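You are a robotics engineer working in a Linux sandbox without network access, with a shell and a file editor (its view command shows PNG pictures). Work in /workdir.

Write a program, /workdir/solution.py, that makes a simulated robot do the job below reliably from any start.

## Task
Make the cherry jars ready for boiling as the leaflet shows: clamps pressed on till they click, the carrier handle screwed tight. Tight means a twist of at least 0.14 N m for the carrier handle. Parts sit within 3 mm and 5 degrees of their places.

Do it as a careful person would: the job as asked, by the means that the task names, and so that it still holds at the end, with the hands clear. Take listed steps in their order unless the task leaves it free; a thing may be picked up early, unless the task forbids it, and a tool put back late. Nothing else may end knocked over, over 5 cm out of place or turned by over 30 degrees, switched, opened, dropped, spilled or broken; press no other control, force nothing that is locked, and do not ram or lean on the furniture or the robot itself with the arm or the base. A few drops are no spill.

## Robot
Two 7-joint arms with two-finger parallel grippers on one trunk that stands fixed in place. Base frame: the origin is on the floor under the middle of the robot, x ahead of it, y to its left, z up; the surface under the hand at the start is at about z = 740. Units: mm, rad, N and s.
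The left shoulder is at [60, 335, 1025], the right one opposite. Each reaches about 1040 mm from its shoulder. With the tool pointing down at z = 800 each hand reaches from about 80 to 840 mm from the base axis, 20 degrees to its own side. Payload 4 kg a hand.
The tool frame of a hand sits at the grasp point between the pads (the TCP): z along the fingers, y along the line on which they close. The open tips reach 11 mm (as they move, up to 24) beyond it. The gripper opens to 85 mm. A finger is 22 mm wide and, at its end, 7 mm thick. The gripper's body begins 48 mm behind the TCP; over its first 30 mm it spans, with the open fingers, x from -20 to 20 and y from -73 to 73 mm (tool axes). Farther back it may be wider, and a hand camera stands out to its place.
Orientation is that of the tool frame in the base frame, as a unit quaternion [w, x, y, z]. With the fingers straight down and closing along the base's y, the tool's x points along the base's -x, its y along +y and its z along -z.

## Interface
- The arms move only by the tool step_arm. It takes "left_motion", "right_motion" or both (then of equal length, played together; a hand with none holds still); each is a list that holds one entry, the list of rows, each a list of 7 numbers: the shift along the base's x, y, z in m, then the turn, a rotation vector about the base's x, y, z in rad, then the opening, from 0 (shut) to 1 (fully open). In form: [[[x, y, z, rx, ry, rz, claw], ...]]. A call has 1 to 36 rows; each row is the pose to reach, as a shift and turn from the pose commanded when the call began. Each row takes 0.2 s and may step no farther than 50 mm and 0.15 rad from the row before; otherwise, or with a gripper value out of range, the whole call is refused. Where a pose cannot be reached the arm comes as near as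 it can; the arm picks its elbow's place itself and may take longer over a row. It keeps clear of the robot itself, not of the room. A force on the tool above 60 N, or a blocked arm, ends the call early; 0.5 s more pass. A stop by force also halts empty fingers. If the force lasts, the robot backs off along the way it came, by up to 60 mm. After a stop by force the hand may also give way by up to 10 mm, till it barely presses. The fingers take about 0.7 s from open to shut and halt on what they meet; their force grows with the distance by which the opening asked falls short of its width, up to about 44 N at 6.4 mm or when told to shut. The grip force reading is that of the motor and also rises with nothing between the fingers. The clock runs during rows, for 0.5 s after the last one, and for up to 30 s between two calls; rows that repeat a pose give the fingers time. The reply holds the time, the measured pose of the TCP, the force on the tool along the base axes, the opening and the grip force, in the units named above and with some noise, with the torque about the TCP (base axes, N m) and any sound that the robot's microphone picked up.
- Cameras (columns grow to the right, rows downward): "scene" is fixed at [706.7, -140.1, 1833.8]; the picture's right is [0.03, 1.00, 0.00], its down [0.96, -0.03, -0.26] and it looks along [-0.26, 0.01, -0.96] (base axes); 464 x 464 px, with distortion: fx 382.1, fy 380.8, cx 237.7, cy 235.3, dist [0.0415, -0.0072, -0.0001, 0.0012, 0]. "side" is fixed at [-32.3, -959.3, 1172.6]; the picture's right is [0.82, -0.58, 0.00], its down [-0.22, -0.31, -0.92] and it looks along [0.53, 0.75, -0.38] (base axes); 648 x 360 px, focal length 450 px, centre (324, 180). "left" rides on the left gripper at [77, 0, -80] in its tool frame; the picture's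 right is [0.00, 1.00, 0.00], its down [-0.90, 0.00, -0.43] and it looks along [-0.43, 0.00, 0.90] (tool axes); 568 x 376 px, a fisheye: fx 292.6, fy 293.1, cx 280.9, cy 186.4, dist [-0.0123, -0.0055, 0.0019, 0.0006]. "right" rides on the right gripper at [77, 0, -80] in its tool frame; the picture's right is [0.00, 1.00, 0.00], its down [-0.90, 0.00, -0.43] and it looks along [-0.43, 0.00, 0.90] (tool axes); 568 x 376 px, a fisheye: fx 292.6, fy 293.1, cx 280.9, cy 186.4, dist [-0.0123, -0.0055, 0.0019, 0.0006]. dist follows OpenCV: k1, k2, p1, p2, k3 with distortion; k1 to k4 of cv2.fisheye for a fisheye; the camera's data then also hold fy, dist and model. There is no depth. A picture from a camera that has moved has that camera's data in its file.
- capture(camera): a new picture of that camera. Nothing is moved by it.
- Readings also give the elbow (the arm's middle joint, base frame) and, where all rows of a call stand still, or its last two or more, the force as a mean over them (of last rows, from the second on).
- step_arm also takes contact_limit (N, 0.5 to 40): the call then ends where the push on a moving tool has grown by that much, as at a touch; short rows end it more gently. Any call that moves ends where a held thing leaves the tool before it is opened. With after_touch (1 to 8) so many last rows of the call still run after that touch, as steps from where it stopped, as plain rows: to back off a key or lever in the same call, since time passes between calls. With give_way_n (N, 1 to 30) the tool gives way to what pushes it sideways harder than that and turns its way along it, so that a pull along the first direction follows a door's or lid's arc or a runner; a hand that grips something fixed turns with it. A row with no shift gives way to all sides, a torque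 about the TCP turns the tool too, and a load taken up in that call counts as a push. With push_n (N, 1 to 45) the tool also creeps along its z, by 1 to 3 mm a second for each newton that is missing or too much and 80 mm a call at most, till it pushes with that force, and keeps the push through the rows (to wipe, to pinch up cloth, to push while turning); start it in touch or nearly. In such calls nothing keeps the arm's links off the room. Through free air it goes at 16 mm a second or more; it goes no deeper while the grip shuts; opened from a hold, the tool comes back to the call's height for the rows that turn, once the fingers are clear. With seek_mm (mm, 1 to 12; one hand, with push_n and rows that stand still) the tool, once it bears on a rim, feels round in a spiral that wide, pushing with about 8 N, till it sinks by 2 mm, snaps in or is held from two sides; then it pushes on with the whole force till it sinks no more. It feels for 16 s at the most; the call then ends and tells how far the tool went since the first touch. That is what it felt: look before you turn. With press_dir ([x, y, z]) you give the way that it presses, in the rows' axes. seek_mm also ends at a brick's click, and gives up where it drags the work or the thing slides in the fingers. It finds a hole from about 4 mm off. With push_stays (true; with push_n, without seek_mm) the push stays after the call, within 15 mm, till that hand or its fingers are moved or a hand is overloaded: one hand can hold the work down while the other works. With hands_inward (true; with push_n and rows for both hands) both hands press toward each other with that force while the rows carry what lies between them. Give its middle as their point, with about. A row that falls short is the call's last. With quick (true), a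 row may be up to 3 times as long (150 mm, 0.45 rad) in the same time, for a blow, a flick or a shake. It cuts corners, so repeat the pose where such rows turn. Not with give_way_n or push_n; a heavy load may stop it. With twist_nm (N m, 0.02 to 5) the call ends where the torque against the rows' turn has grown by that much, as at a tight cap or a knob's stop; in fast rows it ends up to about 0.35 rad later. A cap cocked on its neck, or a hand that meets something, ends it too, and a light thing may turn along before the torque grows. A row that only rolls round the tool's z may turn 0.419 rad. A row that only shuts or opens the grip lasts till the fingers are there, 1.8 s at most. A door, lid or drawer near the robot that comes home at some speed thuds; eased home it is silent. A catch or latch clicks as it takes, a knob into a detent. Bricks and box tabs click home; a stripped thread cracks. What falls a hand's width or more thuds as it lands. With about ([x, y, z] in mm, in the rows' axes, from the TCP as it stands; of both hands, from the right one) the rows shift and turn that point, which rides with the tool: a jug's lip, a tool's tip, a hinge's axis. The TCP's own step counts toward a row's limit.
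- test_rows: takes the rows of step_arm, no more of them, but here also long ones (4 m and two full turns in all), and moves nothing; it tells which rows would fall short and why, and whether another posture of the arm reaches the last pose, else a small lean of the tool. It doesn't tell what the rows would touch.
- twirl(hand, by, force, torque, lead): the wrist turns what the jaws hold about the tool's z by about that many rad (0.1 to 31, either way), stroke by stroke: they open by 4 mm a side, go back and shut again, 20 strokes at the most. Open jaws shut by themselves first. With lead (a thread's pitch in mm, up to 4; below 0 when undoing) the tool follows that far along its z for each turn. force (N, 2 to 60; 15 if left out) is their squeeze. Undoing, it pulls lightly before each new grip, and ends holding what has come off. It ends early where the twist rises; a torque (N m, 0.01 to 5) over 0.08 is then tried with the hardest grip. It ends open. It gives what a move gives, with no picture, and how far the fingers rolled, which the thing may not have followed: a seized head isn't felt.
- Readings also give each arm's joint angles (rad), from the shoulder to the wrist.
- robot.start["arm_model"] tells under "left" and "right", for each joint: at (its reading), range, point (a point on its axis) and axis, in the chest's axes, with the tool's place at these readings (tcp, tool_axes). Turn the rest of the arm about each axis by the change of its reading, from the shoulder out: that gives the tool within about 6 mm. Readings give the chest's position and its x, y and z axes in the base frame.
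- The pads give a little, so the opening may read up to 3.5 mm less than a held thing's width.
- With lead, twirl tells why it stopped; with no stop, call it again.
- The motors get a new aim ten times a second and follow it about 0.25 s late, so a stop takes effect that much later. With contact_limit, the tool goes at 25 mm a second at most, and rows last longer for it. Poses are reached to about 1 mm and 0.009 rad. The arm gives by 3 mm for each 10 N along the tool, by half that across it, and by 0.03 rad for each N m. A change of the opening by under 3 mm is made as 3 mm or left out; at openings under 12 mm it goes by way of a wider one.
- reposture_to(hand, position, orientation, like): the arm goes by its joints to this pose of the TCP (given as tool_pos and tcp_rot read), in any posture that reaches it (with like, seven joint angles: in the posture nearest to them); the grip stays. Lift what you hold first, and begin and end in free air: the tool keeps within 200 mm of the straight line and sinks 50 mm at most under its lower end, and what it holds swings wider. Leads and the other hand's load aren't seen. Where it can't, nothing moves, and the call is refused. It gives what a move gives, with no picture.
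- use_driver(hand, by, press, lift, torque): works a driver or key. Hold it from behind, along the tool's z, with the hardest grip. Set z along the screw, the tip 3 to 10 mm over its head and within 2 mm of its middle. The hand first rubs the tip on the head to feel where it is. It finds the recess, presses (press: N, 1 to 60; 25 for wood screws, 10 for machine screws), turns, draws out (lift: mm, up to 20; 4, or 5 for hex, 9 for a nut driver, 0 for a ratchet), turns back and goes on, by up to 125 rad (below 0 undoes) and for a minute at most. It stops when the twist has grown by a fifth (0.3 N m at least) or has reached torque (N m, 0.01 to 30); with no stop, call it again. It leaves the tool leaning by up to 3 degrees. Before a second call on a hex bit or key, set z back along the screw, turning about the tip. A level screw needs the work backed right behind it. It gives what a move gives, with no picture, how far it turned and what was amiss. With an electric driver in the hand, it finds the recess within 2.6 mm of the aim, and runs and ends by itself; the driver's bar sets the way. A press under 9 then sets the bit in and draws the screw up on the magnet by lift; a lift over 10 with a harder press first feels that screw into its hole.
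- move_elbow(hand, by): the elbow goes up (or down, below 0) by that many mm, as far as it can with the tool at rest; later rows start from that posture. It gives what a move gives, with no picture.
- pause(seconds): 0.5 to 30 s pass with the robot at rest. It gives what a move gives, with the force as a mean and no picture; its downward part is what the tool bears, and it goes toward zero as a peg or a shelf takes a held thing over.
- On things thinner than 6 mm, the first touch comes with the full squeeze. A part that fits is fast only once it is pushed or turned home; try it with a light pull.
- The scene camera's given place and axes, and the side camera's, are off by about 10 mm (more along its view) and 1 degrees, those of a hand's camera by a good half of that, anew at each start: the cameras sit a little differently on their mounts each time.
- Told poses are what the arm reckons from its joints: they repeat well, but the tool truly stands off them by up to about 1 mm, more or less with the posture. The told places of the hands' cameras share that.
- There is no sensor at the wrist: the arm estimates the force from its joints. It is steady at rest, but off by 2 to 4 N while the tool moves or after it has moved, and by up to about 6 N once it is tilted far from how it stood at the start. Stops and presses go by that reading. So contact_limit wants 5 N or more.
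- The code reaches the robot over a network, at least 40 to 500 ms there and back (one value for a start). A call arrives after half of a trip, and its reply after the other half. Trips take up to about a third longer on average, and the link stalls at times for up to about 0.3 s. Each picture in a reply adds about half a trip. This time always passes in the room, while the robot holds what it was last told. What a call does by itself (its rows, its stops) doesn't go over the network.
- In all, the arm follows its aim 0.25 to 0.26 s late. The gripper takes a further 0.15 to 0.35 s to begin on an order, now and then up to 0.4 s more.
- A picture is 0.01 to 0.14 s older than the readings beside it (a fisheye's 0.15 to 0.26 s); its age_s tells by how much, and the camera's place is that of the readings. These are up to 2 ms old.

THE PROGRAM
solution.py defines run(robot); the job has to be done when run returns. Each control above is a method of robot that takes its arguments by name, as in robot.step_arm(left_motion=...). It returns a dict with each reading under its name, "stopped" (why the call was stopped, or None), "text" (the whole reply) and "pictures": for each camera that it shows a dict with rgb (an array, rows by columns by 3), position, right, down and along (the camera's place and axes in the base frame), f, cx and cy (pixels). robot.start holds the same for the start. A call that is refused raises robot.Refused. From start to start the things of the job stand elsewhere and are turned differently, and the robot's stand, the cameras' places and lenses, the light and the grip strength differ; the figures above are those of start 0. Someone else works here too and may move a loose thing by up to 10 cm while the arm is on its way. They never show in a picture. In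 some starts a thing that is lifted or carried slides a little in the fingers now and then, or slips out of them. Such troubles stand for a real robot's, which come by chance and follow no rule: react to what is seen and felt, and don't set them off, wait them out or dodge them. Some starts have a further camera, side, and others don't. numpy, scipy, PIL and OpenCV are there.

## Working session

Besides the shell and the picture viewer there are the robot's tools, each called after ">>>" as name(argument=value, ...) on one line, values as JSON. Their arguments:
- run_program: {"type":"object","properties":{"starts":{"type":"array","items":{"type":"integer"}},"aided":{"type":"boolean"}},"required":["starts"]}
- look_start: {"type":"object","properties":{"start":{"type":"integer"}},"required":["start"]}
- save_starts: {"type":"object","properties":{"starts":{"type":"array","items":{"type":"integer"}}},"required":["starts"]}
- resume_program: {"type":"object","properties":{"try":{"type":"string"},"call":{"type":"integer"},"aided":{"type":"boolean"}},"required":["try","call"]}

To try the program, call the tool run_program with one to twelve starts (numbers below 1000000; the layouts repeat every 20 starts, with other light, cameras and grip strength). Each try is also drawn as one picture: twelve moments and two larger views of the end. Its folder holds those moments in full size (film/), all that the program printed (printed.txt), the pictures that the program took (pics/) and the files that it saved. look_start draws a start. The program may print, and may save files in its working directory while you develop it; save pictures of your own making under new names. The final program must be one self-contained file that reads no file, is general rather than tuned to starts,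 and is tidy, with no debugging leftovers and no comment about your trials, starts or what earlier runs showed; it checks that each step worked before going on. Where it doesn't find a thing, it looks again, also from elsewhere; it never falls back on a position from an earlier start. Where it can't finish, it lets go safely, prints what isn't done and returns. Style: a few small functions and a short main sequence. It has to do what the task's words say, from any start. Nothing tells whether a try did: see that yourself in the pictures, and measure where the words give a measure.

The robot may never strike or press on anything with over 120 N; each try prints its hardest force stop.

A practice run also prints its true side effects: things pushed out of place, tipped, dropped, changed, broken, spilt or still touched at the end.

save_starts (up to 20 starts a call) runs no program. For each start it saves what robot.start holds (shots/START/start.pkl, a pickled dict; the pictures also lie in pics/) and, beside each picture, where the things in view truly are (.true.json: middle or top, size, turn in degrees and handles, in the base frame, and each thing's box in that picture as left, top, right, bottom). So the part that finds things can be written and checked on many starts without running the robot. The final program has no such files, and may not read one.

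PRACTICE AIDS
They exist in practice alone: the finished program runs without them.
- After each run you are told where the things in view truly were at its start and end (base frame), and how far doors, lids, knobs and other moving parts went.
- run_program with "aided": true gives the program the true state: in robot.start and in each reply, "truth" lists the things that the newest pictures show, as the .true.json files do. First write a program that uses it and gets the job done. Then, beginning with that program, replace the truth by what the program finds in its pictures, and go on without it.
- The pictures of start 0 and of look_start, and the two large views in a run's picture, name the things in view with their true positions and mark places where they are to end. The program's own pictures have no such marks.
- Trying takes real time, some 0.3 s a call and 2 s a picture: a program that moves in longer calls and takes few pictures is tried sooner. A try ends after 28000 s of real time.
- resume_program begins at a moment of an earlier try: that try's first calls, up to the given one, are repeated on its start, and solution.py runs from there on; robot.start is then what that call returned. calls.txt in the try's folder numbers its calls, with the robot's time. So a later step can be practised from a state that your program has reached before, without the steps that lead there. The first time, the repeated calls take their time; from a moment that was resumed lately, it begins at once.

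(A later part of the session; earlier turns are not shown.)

```bash
cd /workdir; echo ------; cat debug.py; echo ------; cat x_drop.py; echo -----; cat build.sh lg.sh dr.py; echo ----; cat t10.py
```

```text
------


# ---- DEBUG ----
import pickle as _pk, time as _tm, traceback as _tb, sys as _sys
cv2.setNumThreads(1)
_D = dict(n=0, t=0, truth=None, last=shift(), log=open('dbg.txt', 'w'), q=open('joints.txt', 'w'))
def _say(*a):
    print('%4.0f' % _D['t'], *a, file=_D['log'], flush=True)
def _f(p): return '(%.1f %.1f %.1f y%.0f t%.0f)' % (*p[:3, 3], heading(p[:3, 0] if abs(p[2, 2]) > .7 else p[:3, 2]), np.degrees(np.arccos(min(abs(p[2, 2]), 1))))
_vi = View.__init__
def _vinit(self, arm, fingers=False):
    _vi(self, arm, fingers); _D['n'] += 1; self.n = _D['n']
    pic = dict(self.lens); pic['rgb'] = cv2.imencode('.png', pic['rgb'])[1]
    _pk.dump(dict(side=arm.side, pic=pic, pose=arm.pose, width=arm.width, mount=arm.mount, t=_D['t'], load=arm.load and arm.load.part.kind.name), open('v%03d.pkl' % self.n, 'wb'))
View.__init__ = _vinit
_vf = fit
def fit(sights, guess, spread, pivot, *a, **k):
    p, m = _vf(sights, guess, spread, pivot, *a, **k)
    fr = _sys._getframe(1); who = fr.f_code.co_name; L = fr.f_locals
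    if who == 'locate': who = fr.f_back.f_code.co_name
    if who == 'sighting':
        who = 'look'
        if fr.f_back.f_back.f_locals.get('alike') is not None and gap(p, _D['last']) < 3: return p, m
        _D['last'] = p
    if who not in ('search', '<listcomp>', 'sight_holes', 'triangulate'):
        kind = L.get('kind') or getattr(L.get('part'), 'kind', None); name = kind.name if kind else '-'
        d = inv(pivot) @ p @ inv(guess) @ pivot
        _say('  v%d' % sights[0][0].n, who, name, _f(p), 'm%.2f' % m, 'd', d[:3, 3].round(1), Rotation.from_matrix(d[:3, :3]).as_rotvec(degrees=True).round(1))
        for v, o in sights: _pk.dump(dict(n=v.n, who=who, kind=name, guess=guess, pose=p, match=m, outline=o), open('fits.pkl', 'ab'))
    return p, m
_tri = triangulate
def triangulate(views, kind, middle, known):
    _pk.dump(dict(ns=[v.n for v in views], kind=kind.name, middle=middle, known=[(p.kind.name, p.pose, p.fitted) for p in known]), open('tri.pkl', 'ab'))
    p = _tri(views, kind, middle, known); S = [kind.seen_from(v, p) for v in views]
    m = np.mean([v.match(o, p[None]) for v, o in S])
    _say('  v%d,%d' % tuple(v.n for v in views), 'tri', kind.name, _f(p), 'm%.2f' % m)
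    for v, o in S: _pk.dump(dict(n=v.n, who='tri', kind=kind.name, guess=p, pose=p, match=m, outline=o), open('fits.pkl', 'ab'))
    return p
_an = Arm.note
def _note(self, reply):
    _an(self, reply); _D['t'] = reply['time']; self.reply = dict(reply, stopped=reply.get('stopped'))
    print('%4.0f' % _D['t'], self.side, _f(self.pose), np.degrees(reply[self.side + '_joint angles']).round(), 'w%.1f' % self.width, np.round(reply[self.side + '_force']), file=_D['q'], flush=True)
    heard = [l for l in reply['text'].split('\n') if 'heard' in l]
    if reply.get('stopped') or heard: _say('   !', self.side, _f(self.pose), 'w%.1f' % self.width, np.round(reply[self.side + '_force']), str(reply['stopped']).replace('the force on the tool changed by as much as was asked', 'touch').replace('stopped in ', '').split(';')[0][:60], *heard)
Arm.note = _note
_uw = Arm.unwind
def _unwind(self, goal): _say('   unwind', self.side, self.joints.round()); _uw(self, goal)
Arm.unwind = _unwind
_am = Arm.move
def _move(self, *goals, **k):
    try: return _am(self, *goals, **k)
    finally:
        g = list(self.path(goals[-1:], 1000))[-1] if goals else self.pose
        q = self.joints.round()
        ang = np.degrees(Rotation.from_matrix((inv(g) @ self.pose)[:3, :3]).magnitude())
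        if not self.reply['stopped'] and (norm(g[:3, 3] - self.pose[:3, 3]) > 2.5 or ang > 2) and 'contact_limit' not in k or abs(q[4]) > 120 or q[5] < -10 or q[1] < 2:
            _say('   short', self.side, _f(g), _f(self.pose), 'ang%.0f' % ang, q, np.round(self.posture(g)))
Arm.move = _move
_ps = Setback.__init__
def _sinit(self, *a): _ps(self, *a); _say('SETBACK', *a)
Setback.__init__ = _sinit
def _wrap(name):
    fn = getattr(Bench, name)
    def w(self, *a, **k):
        _say(name, *[x.side if isinstance(x, Arm) else x.kind.name + _f(x.pose) if isinstance(x, Part) else x.name if isinstance(x, Kind) else 'seat' + _f(x.pose) if isinstance(x, Seat) else '' for x in a])
        r = fn(self, *a, **k)
        if name in ('take', 'set_down'): _say('  ->', r, _f(a[0].pose), 'w%.1f' % a[0].width)
        if name == 'survey':
            for p in r: _say('  ', p.kind.name, _f(p.pose))
        return r
    setattr(Bench, name, w)
for _n in ('survey', 'calibrate', 'take', 'set_down', 'install', 'press_home', 'screw_tight', 'draw_out', 'let_go', 'find_again'):
    if hasattr(Bench, _n): _wrap(_n)
_run = run
def run(robot):
    try: _run(robot)
    except Exception as e:
        _say(_tb.format_exc()); print('FAILED', repr(e)[:150])
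    _say('cpu', _tm.process_time())
------

_rng = np.random.default_rng(int(_tm.time() * 1000) % 100000)
_plan = {k: int(_rng.integers(n)) for k, n in ((JAR, 3), (RING, 3), (LID, 3), (CLAMP, 6), (HANDLE, 1), (THERMOMETER, 1))}
_X = dict(rows=None)
_grip = Bench.grip
def _g(self, arm, part, *a):
    _grip(self, arm, part, *a); _plan[part.kind] -= 1
    _X['rows'] = int(_rng.integers(2, 13)) if _plan[part.kind] == -1 else None
Bench.grip = _g
_play = Arm.play
def _p(self, poses, **o):
    if self.load and _X['rows'] is not None and not o:
        k = _X['rows']
        if k >= len(poses): _X['rows'] -= len(poses)
        else:
            _X['rows'] = None; poses = (list(poses) + 3 * [poses[-1]])[:k + 3]
            rows = [[*motion(self.aim, pose) * ROW_UNITS, 0 if i < k else min(self.width + 14, 85) / 85] for i, pose in enumerate(poses)]
            self.call(self.robot.step_arm, **{self.side + "_motion": [np.array(rows).tolist()]})
            _say('DROP', self.load.part.kind.name, _f(poses[k] @ inv(self.load.grasp))); self.stopped = 'left the tool'
            raise Setback('forced drop')
    return _play(self, poses, **o)
Arm.play = _p
_survey = Bench.survey
def _s(self, wanted, known, rests):
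    if rests > 1: raise Setback('no survey in this test')
    return _survey(self, wanted, known, rests)
Bench.survey = _s
def _persist(self, part, step, *details):
    for attempt in range(4):
        try:
            if attempt:
                self.let_go(); self.find_again(part, 90 + 70 * attempt)
            return step(*details)
        except Setback as setback: pass
    _say('GAVE UP', part.kind.name); print('gave up', part.kind.name); part.fitted = True; part.lost = True
    with suppress(Setback): self.let_go()
Bench.persist = _persist
def do_job(bench):
    bench.take_stock()
    carrier, jars = bench.the(CARRIER), []
    bench.persist(carrier, bench.calibrate)
    carrier.pose = handiest_turn(bench.right, carrier)
    for kind, seat in assembly(carrier, jars):
        if hasattr(seat.base, 'lost') or kind is THERMOMETER and hasattr(bench.the(HANDLE), 'lost'): continue
        part = min((p for p in bench.parts if p.kind is kind and not p.fitted), key=lambda p: gap(p.pose, seat.pose))
        bench.persist(part, bench.install, part, seat)
        if kind is JAR: jars.append(part)
        if hasattr(part, 'lost') and kind in (RING, LID): seat.base.lost = True
-----
#!/bin/bash
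cd /workdir; cat src/[a-f]_*.py > solution.py; [ "$1" = final ] || cat debug.py >> solution.py; python -m py_compile solution.py && wc -l solution.py
#!/bin/bash
# lg.sh run_start from to
grep -v "^ *File\|^    [a-z^~ ]*[a-z^~].*[^0-9]$X" /dev/null; grep -E '^ *[0-9]+ |^<run|Error' /workdir/runs/${1/_/_start}/dbg.txt | awk -v a=${2:-0} -v b=${3:-99999} '($1+0>=a && $1+0<=b) || $1+0==0' | cut -c1-140
import sys,re,glob
# dr.py run kind : compact story after each drop
run,kind=sys.argv[1:3]
for d in sorted(glob.glob(f'/workdir/runs/{run}_start*'),key=lambda s:int(s.split('start')[1])):
    L=open(d+'/dbg.txt').read().split('\n'); on=False
    for l in L:
        if ('DROP '+kind) in l: on=True; print('==',d.split('start')[1],l.strip()); continue
        if not on: continue
        if ' install ' in l and kind not in l or 'GAVE UP' in l or (' check '+kind) in l:
            print('  ',l.strip()[:80])
            if 'check' not in l or 'SETBACK' not in L[L.index(l)+1]: on=False
            continue
        if re.search(r' tri |SETBACK|set_down|DROP| carry ',l) and 'forced drop' not in l and 'no survey' not in l: print('  ',re.sub(r' +',' ',l.strip().replace('SETBACK','S:'))[:int(sys.argv[3]) if len(sys.argv)>3 else 95])
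----
from data import *
import lib0,types,time,sys
exec(''.join(open(f).read() for f in sorted(glob.glob('/workdir/src/[a-e]_*.py'))))
def world(i):
    tr=truth(i); L=log(i) or []; P=[]
    T=lambda n:[t for t in tr if t['name']==n]
    at=lambda t,z=740:shift(*t['centre'][:2],z)
    P+=[Part(CARRIER,at(t)@turn('z',t['yaw'])) for t in T('jar carrier')]
    P+=[Part(JAR,at(t)) for t in T('cherry jar')]+[Part(LID,at(t)) for t in T('glass lid')]
    for t in T('rubber ring'):
        p=at(t,762)@turn('z',t['yaw']-90)@shift(-4.5); P+=[Part(RING,p@shift(14)),Part(RAILS,p)]
    P+=[Part(CLAMP,at(t)@turn('z',t['yaw'])@shift(y=-5.5)@CLAMP.rests[0]) for t in T('spring clamp')]
    th=T('thermometer')[0]; P+=[Part(THERMOMETER,at(th,745)),Part(BLOCK,at(th)@turn('z',th['yaw']+180)@shift(40))]
    t=T('carrier handle')[0]; ax=0
    for l in L:
        if l['tag']=='carrier handle':
            import dev; v=dev.mkview(l,dev.holemount(i)); F=dev.search([v],dev.HANDLE,dev.HANDLE.rests[0],v.eye,150); ax=heading(-max(F,key=lambda f:f.score).pose[:3,2])
    if not any(l['tag']=='carrier handle' for l in L): ax={8:-110,12:-150}.get(i,90)+0
    P+=[Part(HANDLE,at(t)@turn('z',ax)@shift(-52)@HANDLE.rests[0])]
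    return P
if __name__=='__main__':
  for i in eval(sys.argv[1]):
    rb=types.SimpleNamespace(start=lib0.st(i)); arms=[Arm(rb,'right'),Arm(rb,'left')]; P=world(i); C=P[0]; out=''; t0=time.time()
    B=[p for p in P if p.kind is BLOCK][0]
    def places(c):
        cups=[c@turn('z',a)@shift(64,0,10)@turn('z',-a) for a in (90,210,330)]
        return [(JAR,p) for p in cups]+[(RING,p@shift(z=76)@turn('z',a)) for p,a in zip(cups,(90,-90,-90))]+[(LID,p@shift(z=78)) for p in cups]+[(CLAMP,p@shift(z=68)) for p in cups]+[(HANDLE,c@shift(z=19)),(THERMOMETER,c@shift(z=90))]
    fr=CARRIER.alike(C.pose); cs=[sum(finishing(arms[0],k,p,[])[0].min() for k,p in places(c)) for c in fr]; C.pose=fr[np.argmin(cs)]
    for k,g in places(C.pose):
        cand=[p for p in P if p.kind is k and not p.fitted]
        if not cand: out+=' (no %s)'%k.name; continue
        p=min(cand,key=lambda p:gap(p.pose,C.pose)); O=[q for q in P if q is not p]; out+=' '+k.name[0].upper()
        for n in range(5):
            st=stopovers(k,O)
            try: arm,(gr,w),a,b=next_carry(arms,p,g,st,O)
            except Setback: out+='!!'; break
            lean=lambda q:round(np.degrees(np.arccos(-(q@gr)[2,2])))
            out+=arm.side[0]+(str(lean(a)) if lean(a)>5 else ''); p.pose=b
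            if gap(b,g)<1: break
        p.pose=g; p.fitted=True
    print(i,np.round(cs,1),out,'%.1fs'%(time.time()-t0))
```

View /workdir/start0/pics/000_scene.png

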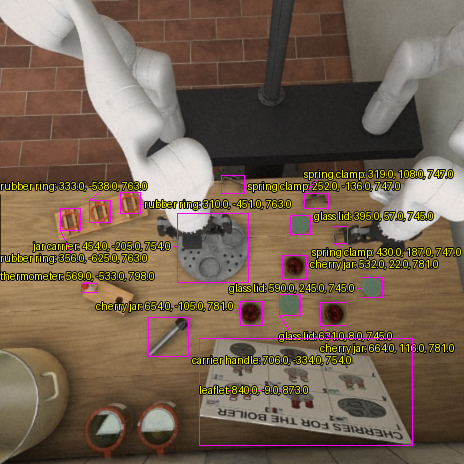

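```bash
cd /workdir && diff src_018b/e_bench.py src/e_bench.py; grep -n "HANDLE" -A0 src_018b/f_job.py; sed -n '/^HANDLE = /,/^THERMOMETER = /p' src_018b/d_kinds.py; for r in 018_27 018_29 018_30; do echo == $r; ./lg.sh $r | awk '/install handle/{p=1} p' | head -50; done
```

```text
15a16
>     overrun: float = 1.5    # how far past it the hand aims, to feel it
38,39c39,41
<         obstacles = [part for part in obstacles if gap(part.pose, poses[0]) > 25]
<     turned = (kind.alike(poses) if upright(poses[0]) else poses).reshape(len(poses), -1, 4, 4)
---
>         below = kind.core(poses[0]) - np.outer(np.arange(0, 100, 5), [0, 0, 1])
>         obstacles = [part for part in obstacles if clearance(below, [part]).min() > 0]
>     turned = (kind.alike(poses) if upright(poses[0]) or len(poses) == 1 else poses).reshape(len(poses), -1, 4, 4)
57,58d58
<     if kind in (JAR, LID):
<         return [places]
60,62c60,61
<     if kind is CLAMP:
<         return [turned @ kind.rests[0], turned]
<     return [turned @ kind.rests[0] @ shift(z=52)] if kind is HANDLE else []
---
>     standing, lying = turned if kind.turns < ROUND else places, turned @ kind.rests[0]
>     return {CLAMP: [lying, standing], HANDLE: [lying @ shift(z=52)], THERMOMETER: []}.get(kind, [standing])
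236:        tools = every(HANDLE.alike(handle.pose), HANDLE.grasps[0][0])
--
263:        elif part.kind is HANDLE:
--
293:    yield HANDLE, Seat(carrier, shift(z=19), 7)
HANDLE = Kind("handle", ROUND, [cylinder(9, 0, 104), cylinder(16.5, 104, 128)],
              strokes(*handle_profile(0), arc(9, 0, -90, 90), arc(16.5, 104, -90, 90), arc(14, 128, -90, 90)),
              [("dark", spots(11, 0, 8)[:, [2, 0, 1]] + [0, 0, 116]),
               ("wood", spots(30, 0, 12)[:, [2, 0, 1]] + [0, 0, 116]), ("grey", [(0, 0, z) for z in range(6, 100, 12)]),
               ("other", strokes(*handle_profile(-2), length=12).mean(1)),
               ("wood", strokes(*handle_profile(3), length=12).mean(1))],
              np.array([shift(z=17.5) @ turn("y", -85.7) @ shift(z=-116)]),
              grasps(33, [(0, 0, 107, 0), (-7.8, 0, 108.1, -45)]) + grasps(18, [(-7.5, 0, z, -86) for z in (12, 70)])
              + grasps(33, [(-7, 0, 113, -86)], [-22, 22]), sway=3)
THERMOMETER = Kind("thermometer", ROUND, [cylinder(4, 0, 52), cylinder(9, 52, 106)],
== 018_27
== 018_29
== 018_30
```

```bash
cd /workdir && python dr.py 020 handle 110 | head -120
```

```text
== 3 706 DROP handle (381.0 -179.1 874.0 y47 t86)
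   716 v115,116 tri handle (260.4 -129.7 748.8 y51 t86) m0.46
   736 S: the fingers met something on their way to the handle
   758 v119,120 tri handle (172.2 -144.7 737.9 y88 t87) m0.42
   778 S: the fingers met something on their way to the handle
   794 v123,124 tri handle (263.8 -132.9 748.8 y53 t86) m0.53
   826 S: the fingers met something on their way to the handle
   826 GAVE UP handle
== 5 823 DROP handle (648.2 -217.7 890.0 y85 t86)
   835 v97,98 tri handle (647.5 -279.5 748.8 y87 t86) m0.51
   853 set_down right seat(490.1 -220.3 759.0 y-90 t0)
   858 v101 carry handle (491.2 -213.7 888.2 y-90 t2) m0.44 d [0.7 0.1 3.6] [-0.2 1.6 -0.1]
   912 S: the handle does not go into its place
   912 set_down right seat(648.9 -277.7 748.8 y88 t86)
   916 v103 carry handle (651.7 -278.7 884.2 y89 t85) m0.39 d [1.9 0.2 3.2] [-0.1 1.1 -0.2]
   933 v104,105 tri handle (630.7 -263.7 817.1 y78 t60) m0.63
   948 set_down right seat(687.4 -190.3 752.7 y120 t86)
   952 v108 carry handle (687.6 -190.8 888.3 y120 t86) m0.44 d [-0.4 -0. 2.2] [ 0.1 -0.6 -0.2]
   975 set_down right seat(489.5 -220.2 759.0 y75 t0)
   987 v111 carry handle (488.9 -223.2 887.6 y75 t0) m0.59 d [0.3 0. 3.2] [ 0. -0.6 -0. ]
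   1137   v114 check handle (490.6 -219.9 754.0 y30 t0) m0.65 d [0.2 0.2 0. ] [0. 0
== 11 773 DROP handle (666.1 -275.7 948.3 y-171 t62)
   784 S: the handle is not near where it was
   801 S: the handle is not near where it was
   816 v94,95 tri handle (810.2 -150.4 820.8 y-98 t81) m0.28
   824 S: the handle is not where it was
   824 GAVE UP handle
== 12 638 DROP handle (412.5 -196.7 815.0 y25 t86)
   648 v91,92 tri handle (398.4 -207.6 748.8 y25 t86) m0.54
   674 set_down left seat(439.4 -233.8 752.7 y90 t86)
   679 v95 carry handle (439.2 -233.2 814.0 y90 t85) m0.41 d [-0.3 -0.3 0.3] [-0. -0.5 0. ]
   706 set_down right seat(678.4 -347.4 759.0 y92 t0)
   716 v98 carry handle (678.5 -350.6 888.3 y92 t0) m0.54 d [0.8 0.1 3.4] [0.1 0.1 0.2]
   766 S: the handle does not go into its place
   766 set_down right seat(439.3 -229.8 752.7 y90 t86)
   778 v100 carry handle (438.7 -231.5 889.4 y89 t86) m0.52 d [ 0.8 -0.1 2.9] [ 0.2 -0.8 0.4]
   794 v101,102 tri handle (440.3 -234.5 748.8 y90 t86) m0.44
   812 set_down right seat(678.4 -347.4 759.0 y92 t0)
   821 v105 carry handle (677.8 -348.9 891.5 y92 t1) m0.48 d [ 1.2 0.3 -1.2] [-0. 0.8 0. ]
   870 S: the handle does not go into its place
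   870 set_down right seat(440.6 -234.7 748.8 y90 t86)
   878 v107 carry handle (440.2 -233.6 893.6 y90 t87) m0.47 d [ 1.3 0. -1.7] [ 0.2 -1.6 0.3]
   896 v108,109 tri handle (442.3 -236.7 748.8 y90 t86) m0.42
   911 set_down right seat(678.4 -347.4 759.0 y92 t0)
   920 v112 carry handle (679.0 -350.2 890.3 y92 t1) m0.51 d [ 0.3 -0. 0.2] [-0. 1. 0.1]
   970 S: the handle does not go into its place
   970 GAVE UP handle
== 16 646 DROP handle (464.3 -311.2 890.4 y174 t86)
   657 v81,82 tri handle (518.1 -321.2 748.8 y156 t86) m0.47
   682 set_down right seat(564.7 -214.0 759.0 y-98 t0)
   690 v85 carry handle (565.8 -211.5 891.6 y-98 t0) m0.43 d [3.1 0.2 0.8] [-0.1 0.2 -0.2]
   839   v88 check handle (564.8 -214.3 754.0 y37 t0) m0.53 d [0.1 0.1 0. ] [0. 0. 
```

```bash
cd /workdir && for r in 27 29 30; do echo == $r; grep -A32 "install.*handle" runs/018_start$r/dbg.txt | cut -c1-150; done; ls runs/018_start27 | head -20
```

```text
== 27
== 29
== 30
calls.txt
dbg.txt
film
film.png
fits.pkl
joints.txt
pics
printed.txt
solution.py
v001.pkl
v002.pkl
v003.pkl
v004.pkl
v005.pkl
v006.pkl
v007.pkl
v008.pkl
v009.pkl
v010.pkl
v011.pkl
```

```bash
cd /workdir && for r in 27 29 30; do echo == $r; grep -A30 -m1 "take.*handle" runs/018_start$r/dbg.txt | cut -c1-150; done
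```

```text
== 27
 571 take right handle(267.3 -485.9 748.8 y150 t86)  
 577   v93 look handle (267.7 -485.9 748.8 y150 t86) m0.62 d [ 0.2 -0.4  0. ] [ 0.  -0.  -0.4]
 578   v94 look handle (267.8 -485.5 748.8 y150 t86) m0.57 d [0.1 0.5 0. ] [0. 0. 0.]
 583   -> True (363.1 -547.6 771.5 y-28 t22) w33.4
 583 set_down right seat(502.0 -163.8 752.7 y-90 t86)
 588   v95 set_down handle (500.2 -164.1 776.1 y-89 t85) m0.43 d [-1.   0.   0.1] [-0.1  1.   0.3]
 591   -> None (508.1 -49.5 774.5 y92 t23) w33.4
 594 take right handle(502.0 -163.8 752.7 y-90 t86)  
 597   v96 look handle (503.0 -163.4 752.7 y-91 t86) m0.25 d [1.7 0.4 0. ] [-0.  -0.  -0.6]
 599   v97 look handle (502.5 -164.8 748.8 y-91 t86) m0.44 d [-0.5 -1.2  0. ] [ 0.   0.  -0.2]
 603   -> True (503.6 -41.3 767.0 y89 t41) w33.1
 603 set_down right seat(487.5 -299.7 759.0 y-97 t0)
 608   v98 look carrier (488.4 -299.7 740.0 y-22 t0) m0.46 d [ 1. -0.  0.] [ 0.   0.  -0.1]
 608   v98 set_down handle (490.7 -296.3 786.2 y-97 t3) m0.38 d [-1.9  0.7 -0.7] [-0.8  2.9 -0.7]
 611    ! right (487.2 -306.1 890.6 y82 t42) w33.1 [-2. -1.  1.] row 5 (right hand): touch; the commanded pose now lies on th
 615    ! right (487.1 -305.4 890.6 y82 t42) w33.1 [-2.  0.  2.] row 4 (right hand): touch; the commanded pose now lies on th
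 619    ! right (486.1 -305.3 890.7 y82 t42) w33.1 [-2.  0.  1.] row 5 (right hand): touch; the commanded pose now lies on th
 622    ! right (486.2 -307.5 890.9 y82 t42) w33.1 [-2. -0.  0.] row 4 (right hand): touch; the commanded pose now lies on th
 626    ! right (488.0 -307.6 891.0 y82 t42) w33.1 [-3.  0.  1.] row 4 (right hand): touch; the commanded pose now lies on th
 629    ! right (488.2 -305.8 890.6 y82 t42) w33.1 [-2. -1.  2.] row 4 (right hand): touch; the commanded pose now lies on th
 634    ! right (488.5 -305.1 883.5 y82 t42) w32.7 [-3. -1.  0.] row 7 (right hand): touch; the commanded pose now lies on th
 634   -> None (488.5 -305.1 883.5 y82 t42) w32.7
 634 screw_tight handle(488.4 -299.7 759.0 y-97 t0)
 636   v99 look handle (490.5 -298.6 759.0 y-97 t0) m0.39 d [2.1 1.1 0. ] [0. 0. 0.]
 640   v100 look handle (489.5 -297.0 759.0 y-97 t0) m0.42 d [-1.   1.6  0. ] [0. 0. 0.]
 771    ! right (488.7 -298.1 886.3 y-105 t1) w51.3 [0. 0. 0.] the twist at the wrist rose to the torque asked for
 774   v101 look carrier (488.4 -297.4 740.0 y-23 t0) m0.67 d [-0.   2.4  0. ] [ 0.   0.  -0.4]
 774   v101 check handle (488.0 -299.2 759.0 y-23 t0) m0.29 d [ 0.3 -1.9  0. ] [0. 0. 0.]
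 774 fit thermometer(666.7 -538.1 745.0 y88 t0) seat(488.4 -297.4 830.0 y-23 t0)
 774 take right thermometer(666.7 -538.1 745.0 y118 t0)  
 779   v102 look thermometer (666.8 -539.1 745.0 y118 t0) m0.54 d [ 0.1 -1.   0. ] [ 0.  0. -0.]
== 29
 617 take right handle(875.6 -225.0 748.8 y80 t86)  
 621   v96 look handle (866.8 -222.9 748.8 y83 t86) m0.59 d [-5.5  1.6  0. ] [-0.   0.   2.8]
 622   v97 look handle (866.1 -225.5 748.8 y83 t86) m0.53 d [-0.4 -2.6  0. ] [ 0.  -0.   0.3]
 627   -> True (846.6 -337.0 772.2 y84 t21) w33.7
 627 set_down right seat(830.2 -219.7 752.7 y60 t86)
 630   v98 set_down handle (831.1 -218.7 776.9 y48 t86) m0.53 d [1.6 0.  1.2] [-0.   0.2  0.3]
 633   -> None (767.6 -316.4 776.1 y62 t21) w33.7
 636 take right handle(830.2 -219.7 752.7 y60 t86)  
 639   v99 look handle (829.3 -219.8 752.7 y60 t86) m0.62 d [-0.8 -0.   0. ] [-0.  0.  0.]
 640   v100 look handle (828.8 -220.2 752.7 y60 t86) m0.63 d [-0.4 -0.5  0. ] [0.  0.  0.1]
 645   -> True (767.3 -327.3 770.5 y60 t41) w32.7
 645 set_down right seat(564.0 -187.7 759.0 y136 t0)
 653   v101 look carrier (562.5 -187.7 740.0 y3 t0) m0.18 d [-1.5  0.   0. ] [0.  0.  1.3]
 653   v101 set_down handle (565.1 -188.6 785.5 y136 t1) m0.59 d [-0.4 -0.2  0.8] [-0.  -0.3  0. ]
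 656    ! right (556.5 -180.6 886.4 y136 t45) w32.7 [-1. -2.  3.] row 6 (right hand): touch; the commanded pose now lies on th
 656   -> None (556.5 -180.6 886.4 y136 t45) w32.7
 656 screw_tight handle(564.0 -187.7 759.0 y136 t0)
 659   v102 look handle (567.8 -191.0 759.0 y136 t0) m0.53 d [ 3.7 -3.4  0. ] [0. 0. 0.]
 664   v103 look handle (564.8 -188.5 759.0 y136 t0) m0.45 d [-3.   2.6  0. ] [0. 0. 0.]
 795    ! right (565.6 -188.6 886.4 y-98 t1) w50.5 [-0. -1.  1.] the twist at the wrist rose to the torque asked for
 798   v104 look carrier (565.1 -189.2 740.0 y2 t0) m0.70 d [ 1.1 -1.5  0. ] [0.  0.  0.2]
 798   v104 check handle (565.1 -190.6 759.0 y2 t0) m0.40 d [-0.1 -1.4  0. ] [0. 0. 0.]
 798 fit thermometer(659.0 -478.5 745.0 y100 t0) seat(565.1 -189.2 830.0 y2 t0)
 798 take right thermometer(659.0 -478.5 745.0 y-140 t0)  
 803   v105 look thermometer (656.0 -482.3 745.0 y-140 t0) m0.53 d [-3.  -3.7  0. ] [ 0.  0. -0.]
 804   v106 look thermometer (655.7 -482.5 745.0 y-140 t0) m0.54 d [-0.3 -0.2  0. ] [ 0.  0. -0.]
 809   -> True (655.6 -482.6 845.0 y40 t0) w17.5
 809 set_down right seat(565.1 -189.2 830.0 y167 t0)
 812   v107 look carrier (565.9 -188.6 740.0 y2 t0) m0.70 d [0.8 0.6 0. ] [0. 0. 0.]
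 812   v107 set_down thermometer (568.7 -188.9 903.3 y167 t1) m0.19 d [ 1.1 -0.2 -1. ] [ 0.1  1.5 -0. ]
 819    ! right (565.3 -188.9 930.3 y-13 t1) w17.5 [1. 0. 2.] row 24 (right hand): touch; the commanded pose now lies on t
== 30
 560 take right handle(866.8 -384.0 748.8 y80 t86)  
 564   v82 look handle (863.9 -385.5 748.8 y81 t86) m0.68 d [-2.4 -1.7 -0. ] [-0.  -0.   0.4]
 566   v83 look handle (864.5 -385.5 748.8 y81 t86) m0.65 d [0.4 0.  0. ] [-0.  -0.  -0.1]
 571   -> True (840.0 -496.4 772.5 y82 t21) w33.6
 571 set_down right seat(830.1 -324.7 752.7 y60 t86)
 574   v84 set_down handle (830.4 -325.6 776.6 y56 t86) m0.59 d [-0.2 -0.1  0.4] [-0.  -0.2  0.1]
 578   -> None (768.8 -419.8 775.1 y61 t21) w33.6
 580 take right handle(830.1 -324.7 752.7 y60 t86)  
 584   v85 look handle (829.5 -326.5 752.7 y60 t86) m0.67 d [-1.1 -1.5  0. ] [-0.   0.  -0.4]
 586   v86 look handle (829.4 -326.3 752.7 y59 t86) m0.65 d [-0.2  0.2 -0. ] [ 0.  -0.  -0.1]
 591   -> True (766.9 -433.0 770.2 y59 t41) w32.9
 591 set_down right seat(625.2 -271.0 759.0 y-97 t0)
 599   v87 look carrier (624.5 -269.9 740.0 y23 t0) m0.22 d [-0.7  1.1  0. ] [ 0.   0.  -0.5]
 599   v87 set_down handle (626.0 -268.3 785.8 y-97 t0) m0.53 d [-1.4 -0.   1.7] [ 0.1 -0.2 -0.1]
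 602    ! right (623.4 -282.2 885.9 y-97 t45) w32.9 [ 4. -2.  0.] row 6 (right hand): touch; the commanded pose now lies on th
 602   -> None (623.4 -282.2 885.9 y-97 t45) w32.9
 602 screw_tight handle(625.2 -271.0 759.0 y-97 t0)
 605   v88 look handle (625.3 -268.8 759.0 y-97 t0) m0.44 d [0.1 2.2 0. ] [ 0.  0. -0.]
 610   v89 look handle (624.5 -269.9 759.0 y-97 t0) m0.48 d [-0.7 -1.1  0. ] [ 0.  0. -0.]
 742    ! right (624.7 -269.8 887.5 y-105 t1) w51.1 [ 3.  0. -1.] the twist at the wrist rose to the torque asked for
 745   v90 look carrier (625.0 -269.7 740.0 y24 t0) m0.59 d [-0.2  1.3  0. ] [0.  0.  0.2]
 745   v90 check handle (624.8 -271.4 759.0 y24 t0) m0.38 d [-0.9 -1.5  0. ] [0. 0. 0.]
 745 fit thermometer(662.0 -548.8 745.0 y106 t0) seat(625.0 -269.7 830.0 y24 t0)
 745 take right thermometer(662.0 -548.8 745.0 y106 t0)  
 749   v91 look thermometer (661.8 -549.7 745.0 y106 t0) m0.58 d [-0.2 -0.9  0. ] [0. 0. 0.]
 751   v92 look thermometer (661.2 -549.5 745.0 y106 t0) m0.55 d [-0.5  0.2  0. ] [0. 0. 0.]
 755   -> True (661.8 -549.8 845.2 y-73 t0) w18.1
 755 set_down right seat(625.0 -269.7 830.0 y69 t0)
 758   v93 look carrier (625.3 -269.6 740.0 y23 t0) m0.69 d [0.3 0.  0. ] [ 0.   0.  -0.2]
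 758   v93 set_down thermometer (624.6 -268.7 902.4 y69 t0) m0.26 d [-0.  -0.3  0.1] [-0.  -0.3 -0. ]
 766    ! right (625.2 -269.6 930.4 y-112 t0) w18.1 [ 1. -1.  2.] row 25 (right hand): touch; the commanded pose now lies on t
```

```bash
cd /workdir && cat dev.py; echo ----; cat t17.py t18.py t19.py show.py | head -120; python dr.py 020 jar 110
```

```text
from data import *
import types
src=''.join(open(f).read() for f in sorted(glob.glob('/workdir/src/[a-d]_*.py')))
exec(src)
MOUNTS=pickle.load(open('/workdir/mounts.pkl','rb'))
M2=pickle.load(open("/workdir/mounts2.pkl","rb"))
def holemount(i): return M2[i]
def oldmount(i):
    m=MOUNTS[i,'right'].copy(); m[3:]=np.degrees(m[3:]); return nudge(m)
def mkview(l,mount,width=85.,fingers=False):
    a=types.SimpleNamespace(pose=l['pose'],width=l.get('width',width),mount=mount,side=l['side'],robot=types.SimpleNamespace(capture=lambda camera:{'pictures':{camera:l['pic']}}))
    v=View(a,fingers); v.rgb=l['pic']['rgb']; return v
def draw(v,outline,pose,half=80,sc=3,col=(0,255,255),centre=None):
    u,w=v.pixels(pose,outline.mean(1))
    c=np.array([(u.min()+u.max())/2,(w.min()+w.max())/2] if centre is None else centre).round().astype(int)
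    M=np.array([[sc,0,(half-c[0])*sc],[0,sc,(half-c[1])*sc]],float)
    im=cv2.warpAffine(v.rgb,M,(int(2*half*sc),)*2,flags=cv2.INTER_CUBIC)
    for a,b in zip(u,w): cv2.circle(im,(int(round((a-c[0]+half)*sc)),int(round((b-c[1]+half)*sc))),1,col,-1)
    return im
def label(im,t): cv2.putText(im,t,(3,14),cv2.FONT_HERSHEY_SIMPLEX,0.45,(255,255,255),1); return im
def views(tags,side='right',starts=range(20)):
    for i in starts:
        for l in log(i) or []:
            if l['side']==side and l['tag'] in tags: yield i,l,mkview(l,holemount(i))
def face(v,p): return shift(*p)@turn('z',heading(v.eye-p))
def tune(shape,p,items,spread,keys=None,rounds=3,rng=1.5):
    for it in range(rounds):
        F=shape(**p); fit=[v.fit(F,g,spread) for v,g in items]
        D=np.array([(inv(g)@f[0])[:3,3] for (v,g),f in zip(items,fit)])
        print(p,D.mean(0).round(2),D.std(0).round(2),np.percentile([f[1] for f in fit],[0,10,50,100]).round(2))
        if it==rounds-1: break
        poses=[f[0]@shift(*-D.mean(0)) for f in fit]
        for k in list(keys or p)*2:
            c=p[k]+np.linspace(-rng,rng,13)
            sc=[]
            for x in c:
                F=shape(**{**p,k:x}); sc.append(sum(v.match(v.edges,F,q[None])[0] for (v,g),q in zip(items,poses)))
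            p[k]=round(float(c[np.argmax(sc)]),2)
    return p,fit
def slim(v):
    v.colours=None; v.all_edges=None; v.clear=None; return v
def nearest(l,name): return min((t for t in l['truth'] if t['name']==name),key=lambda t:np.hypot(*(t['centre'][:2]-l['pose'][:2,3])))
----
from t16 import *
for n in (19,21,22,27,37,38,43,44):
    v=load('018_start25',n)
    F=sorted(search([v],JAR,JAR.rests[1],(520,-20),120),key=lambda f:-f.score)
    print(n,[(f.pose[:2,3].round(),heading(f.pose[:3,2]).round(),round(float(f.score),2)) for f in F[:3]],[round(float(v.share(c,F[0].pose,p)[0]),2) for c,p in JAR.side.marks])
# standing clamp and handle marks
for K,nm in ((CLAMP,'clamp'),(HANDLE,'handle'),(THERMOMETER,'thermometer')):
  for v,f in list(items(nm,('look',),R,lambda f,v:upright(f['pose']) and f['match']>.25))[::(3 if K is CLAMP else 2)]:
    q,m=locate([v],K,f['pose'])
    rest=shift(*-q[:2,3],-TABLE)@q
    F=sorted(search([v],K,rest,q[:2,3],160),key=lambda f:-f.score)
    print(nm,v.run[-2:],v.n,'%.2f'%m,(q-f['pose'])[:2,3].round(1),[round(float(v.share(c,q,p)[0]),2) for c,p in K.top.marks],[(int(gap(x.pose,q)),round(float(x.score),2)) for x in F[:2]])
from t16 import *
for n in (19,21,22,27,37,38,43,44):
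    v=load('018_start25',n)
    F=sorted(search([v],JAR,JAR.rests[1],(520,-20),120),key=lambda f:-f.score)
    print(n,[(f.pose[:2,3].round().tolist(),round(float(f.score),2)) for f in F[:2]],[round(float(v.share(c,F[0].pose,p)[0]),2) for c,p in JAR.side.marks])
I=[(v,f['guess']) for v,f in items('thermometer',('set_down',),R)]+[(v,f['pose']) for v,f in items('thermometer',('look',),R)]
def shape(v,q,rt,r,z1,z2,z3,rs):
    o=strokes(arc(rt,106),arc(r,z1,90,270),arc(r,z2,-80,80),*both_sides([(0,9,56),(0,9,100)],[(0,rs,5),(0,rs,35)]),arc(8,z3,-80,80))
    return Kind('c',ROUND,[cylinder(1,0,1)],Aspect(o,[])).seen_from(v,q)[1]
p,P=tune2(shape,dict(rt=6,r=9,z1=103,z2=95,z3=52,rs=4),I,[1,1,0,0,0,0],4,1.2)
print([(q-g)[:3,3].round(1) for (v,g),q in zip(I,P)])
sheet([draw(v,shape(v,q,**p),q,70,3) for (v,_),q in zip(I,P)][:8],4)
from t16 import *
for g,w in HANDLE.grasps[2:4]:
    print(g[:3,3].round(1),(shift(z=740)@HANDLE.rests[0]@g)[:3,3].round(1))
import glob
for run in sorted(glob.glob('runs/018*')+glob.glob('runs/020*')):
    run=run[5:]
    F=[f for f in fits(run) if f['kind']=='handle' and f['who'] in('carry','set_down')]
    for f in F:
        v=load(run,f['n']); g=inv(f['guess'])@v.tool; h=inv(f['pose'])@v.tool
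        if abs(g[2,2]+.707)>.02: continue
        out=[]
        for sp in ([2,.7,2,0,0,0],):
            p,m=fit([HANDLE.seen_from(v,f['guess'])],f['guess'],sp,f['guess'],doubt=.01); out+=[(inv(f['guess'])@p)[:3,3].round(1),round(m,2)]
        print(run[1:3],run[9:],f['n'],'axial' if g[2,0]>0 else 'side ','up' if upright(f['guess']) else 'ly',g[:3,3].round(1),'fit tip',(inv(f['guess'])@f['pose'])[:3,3].round(1),'m%.2f'%f['match'],'| no tilt',*out)
from dev import *
import sys
def load(run,n):
    l=pickle.load(open(f'/workdir/runs/{run}/v{n:03d}.pkl','rb')); l['pic']['rgb']=cv2.imdecode(l['pic']['rgb'],1)
    v=mkview(l,l['mount'],l['width']); v.l=l; v.n=n; return v
def fits(run):
    out=[]; f=open(f'/workdir/runs/{run}/fits.pkl','rb')
    try:
        while 1: out.append(pickle.load(f))
    except EOFError: return out
def picture(run,n,F=None,sc=1.0):
    v=load(run,n); im=cv2.resize(v.rgb,None,fx=sc,fy=sc); t=f'{run[4:]} v{n}'
    for f in F or fits(run):
        if f['n']==n:
            u,w=v.pixels(f['pose'],f['outline'].mean(1)); t+=' %s %.2f'%(f['kind'],f['match'])
            for a,b in zip(u,w): cv2.circle(im,(int(round((a+.5)*sc-.5)),int(round((b+.5)*sc-.5))),0 if sc<1.3 else 1,(0,255,255),-1)
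    return label(im,t)
if __name__=='__main__':
    ims=[]
    for a in sys.argv[1:]:
        run,ns=a.split(':'); run=run.replace('_','_start')
        ims+=[picture(run,int(n)) for n in ns.split(',')]
    sheet(ims,3)
== 1 99 DROP jar (577.6 -6.5 815.0 y120 t0)
   121 S: the jar is not near where it was
   145 v19,20 tri jar (506.5 -81.4 784.1 y-54 t67) m0.28
   145 S: there is no way to take the jar to its place
   165 v21,22 tri jar (590.1 9.5 767.0 y64 t88) m0.43
   198 set_down left seat(571.1 -30.0 740.0 y60 t0)
   214 v25 carry jar (571.9 -29.2 815.3 y60 t1) m0.15 d [-1. 0.3 -0.8] [0.1 0.3 0.2]
   249 set_down right seat(490.7 -236.0 750.0 y-145 t0)
   256 v29 carry jar (491.1 -235.3 815.3 y-145 t0) m0.33 d [-0.1 0.2 -0.6] [0. 0. 0.3]
   267   v31 check jar (436.2 -170.2 750.0 y-167 t0) m0.43 d [-0.3  0.3  0. ] [0. 0
== 3 83 DROP jar (571.9 -107.7 858.0 y97 t0)
   91 v17,18 tri jar (588.6 -298.8 767.0 y-145 t88) m0.24
   100 S: the jar is not where it was
   113 v20,21 tri jar (583.6 -310.1 767.3 y-148 t84) m0.27
   113 S: there is no way to take the jar to its place
   127 v22,23 tri jar (570.0 -309.7 767.0 y-145 t88) m0.26
   139 S: the jar is not where it was
   139 GAVE UP jar
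== 5 95 DROP jar (458.1 -165.0 858.0 y90 t0)
   106 v17,18 tri jar (485.8 -147.1 777.0 y-138 t88) m0.23
   126 S: the jar is not where it was
   148 v20,21 tri jar (421.2 -230.9 767.0 y-46 t88) m0.23
   161 S: the jar is not where it was
   174 v23,24 tri jar (405.5 -234.2 767.0 y-38 t88) m0.24
   184 S: the jar is not where it was
   184 GAVE UP jar
== 9 149 DROP jar (496.9 144.9 815.0 y36 t0)
   163 v27,28 tri jar (521.4 143.9 767.0 y-30 t88) m0.58
   188 set_down right seat(619.6 -219.1 750.0 y-88 t0)
   195 v31 carry jar (619.3 -215.0 868.0 y-88 t0) m0.34 d [2.2 0.1 3.1] [ 0.2 0.1 -0.3]
   226   v33 check jar (619.8 -218.0 750.0 y2 t0) m0.53 d [-0.1  1.   0. ] [ 0.  0.
== 11 163 DROP jar (580.3 123.0 868.0 y87 t0)
   184 v27,28 tri jar (602.0 134.4 767.0 y22 t88) m0.48
   184 S: there is no way to take the jar to its place
   199 v29,30 tri jar (602.0 135.1 767.0 y23 t88) m0.53
   199 S: there is no way to take the jar to its place
   218 v31,32 tri jar (599.1 132.0 767.0 y24 t88) m0.47
   218 S: there is no way to take the jar to its place
   218 GAVE UP jar
== 12 120 DROP jar (526.8 -163.0 868.0 y75 t0)
   132 v22,23 tri jar (567.6 -204.4 767.0 y-26 t88) m0.58
   132 S: there is no way to take the jar to its place
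   146 v24,25 tri jar (568.0 -204.7 767.0 y-26 t88) m0.55
   146 S: there is no way to take the jar to its place
   163 v26,27 tri jar (567.3 -203.9 767.0 y-27 t88) m0.48
   163 S: there is no way to take the jar to its place
   163 GAVE UP jar
== 13 144 DROP jar (435.3 -46.4 868.0 y103 t0)
   153 v27,28 tri jar (388.4 -138.4 770.6 y162 t88) m0.42
   153 S: there is no way to take the jar to its place
   169 v29,30 tri jar (388.3 -138.3 767.0 y162 t88) m0.59
   169 S: there is no way to take the jar to its place
   184 v31,32 tri jar (386.6 -137.6 767.0 y163 t88) m0.48
   184 S: there is no way to take the jar to its place
   184 GAVE UP jar
== 16 107 DROP jar (398.3 -135.7 815.0 y169 t0)
   116 v17,18 tri jar (403.3 -114.0 767.0 y98 t88) m0.50
   143 set_down left seat(413.7 -135.0 740.0 y30 t0)
   160 v21 carry jar (414.6 -135.1 813.9 y30 t1) m0.36 d [ 1.1 0.6 -0.2] [ 0.2 -0. -0.2]
   193 set_down right seat(526.3 -163.2 750.0 y82 t0)
   198 v24 carry jar (526.2 -163.4 814.5 y82 t0) m0.34 d [ 0.3 -0.5 0.2] [-0.4 0. 0. ]
   208   v26 check jar (526.6 -162.8 750.0 y37 t0) m0.58 d [0.5 0.1 0. ] [0. 0. 0.]
```

```bash
cd /workdir && python show.py 020_3:17,18,20 020_5:17,18,20 020_1:17,18,19 && python - <<'E'
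from PIL import Image
print(Image.open('/workdir/v/a.png').size)
E
```

```text
(1704, 1128)
```

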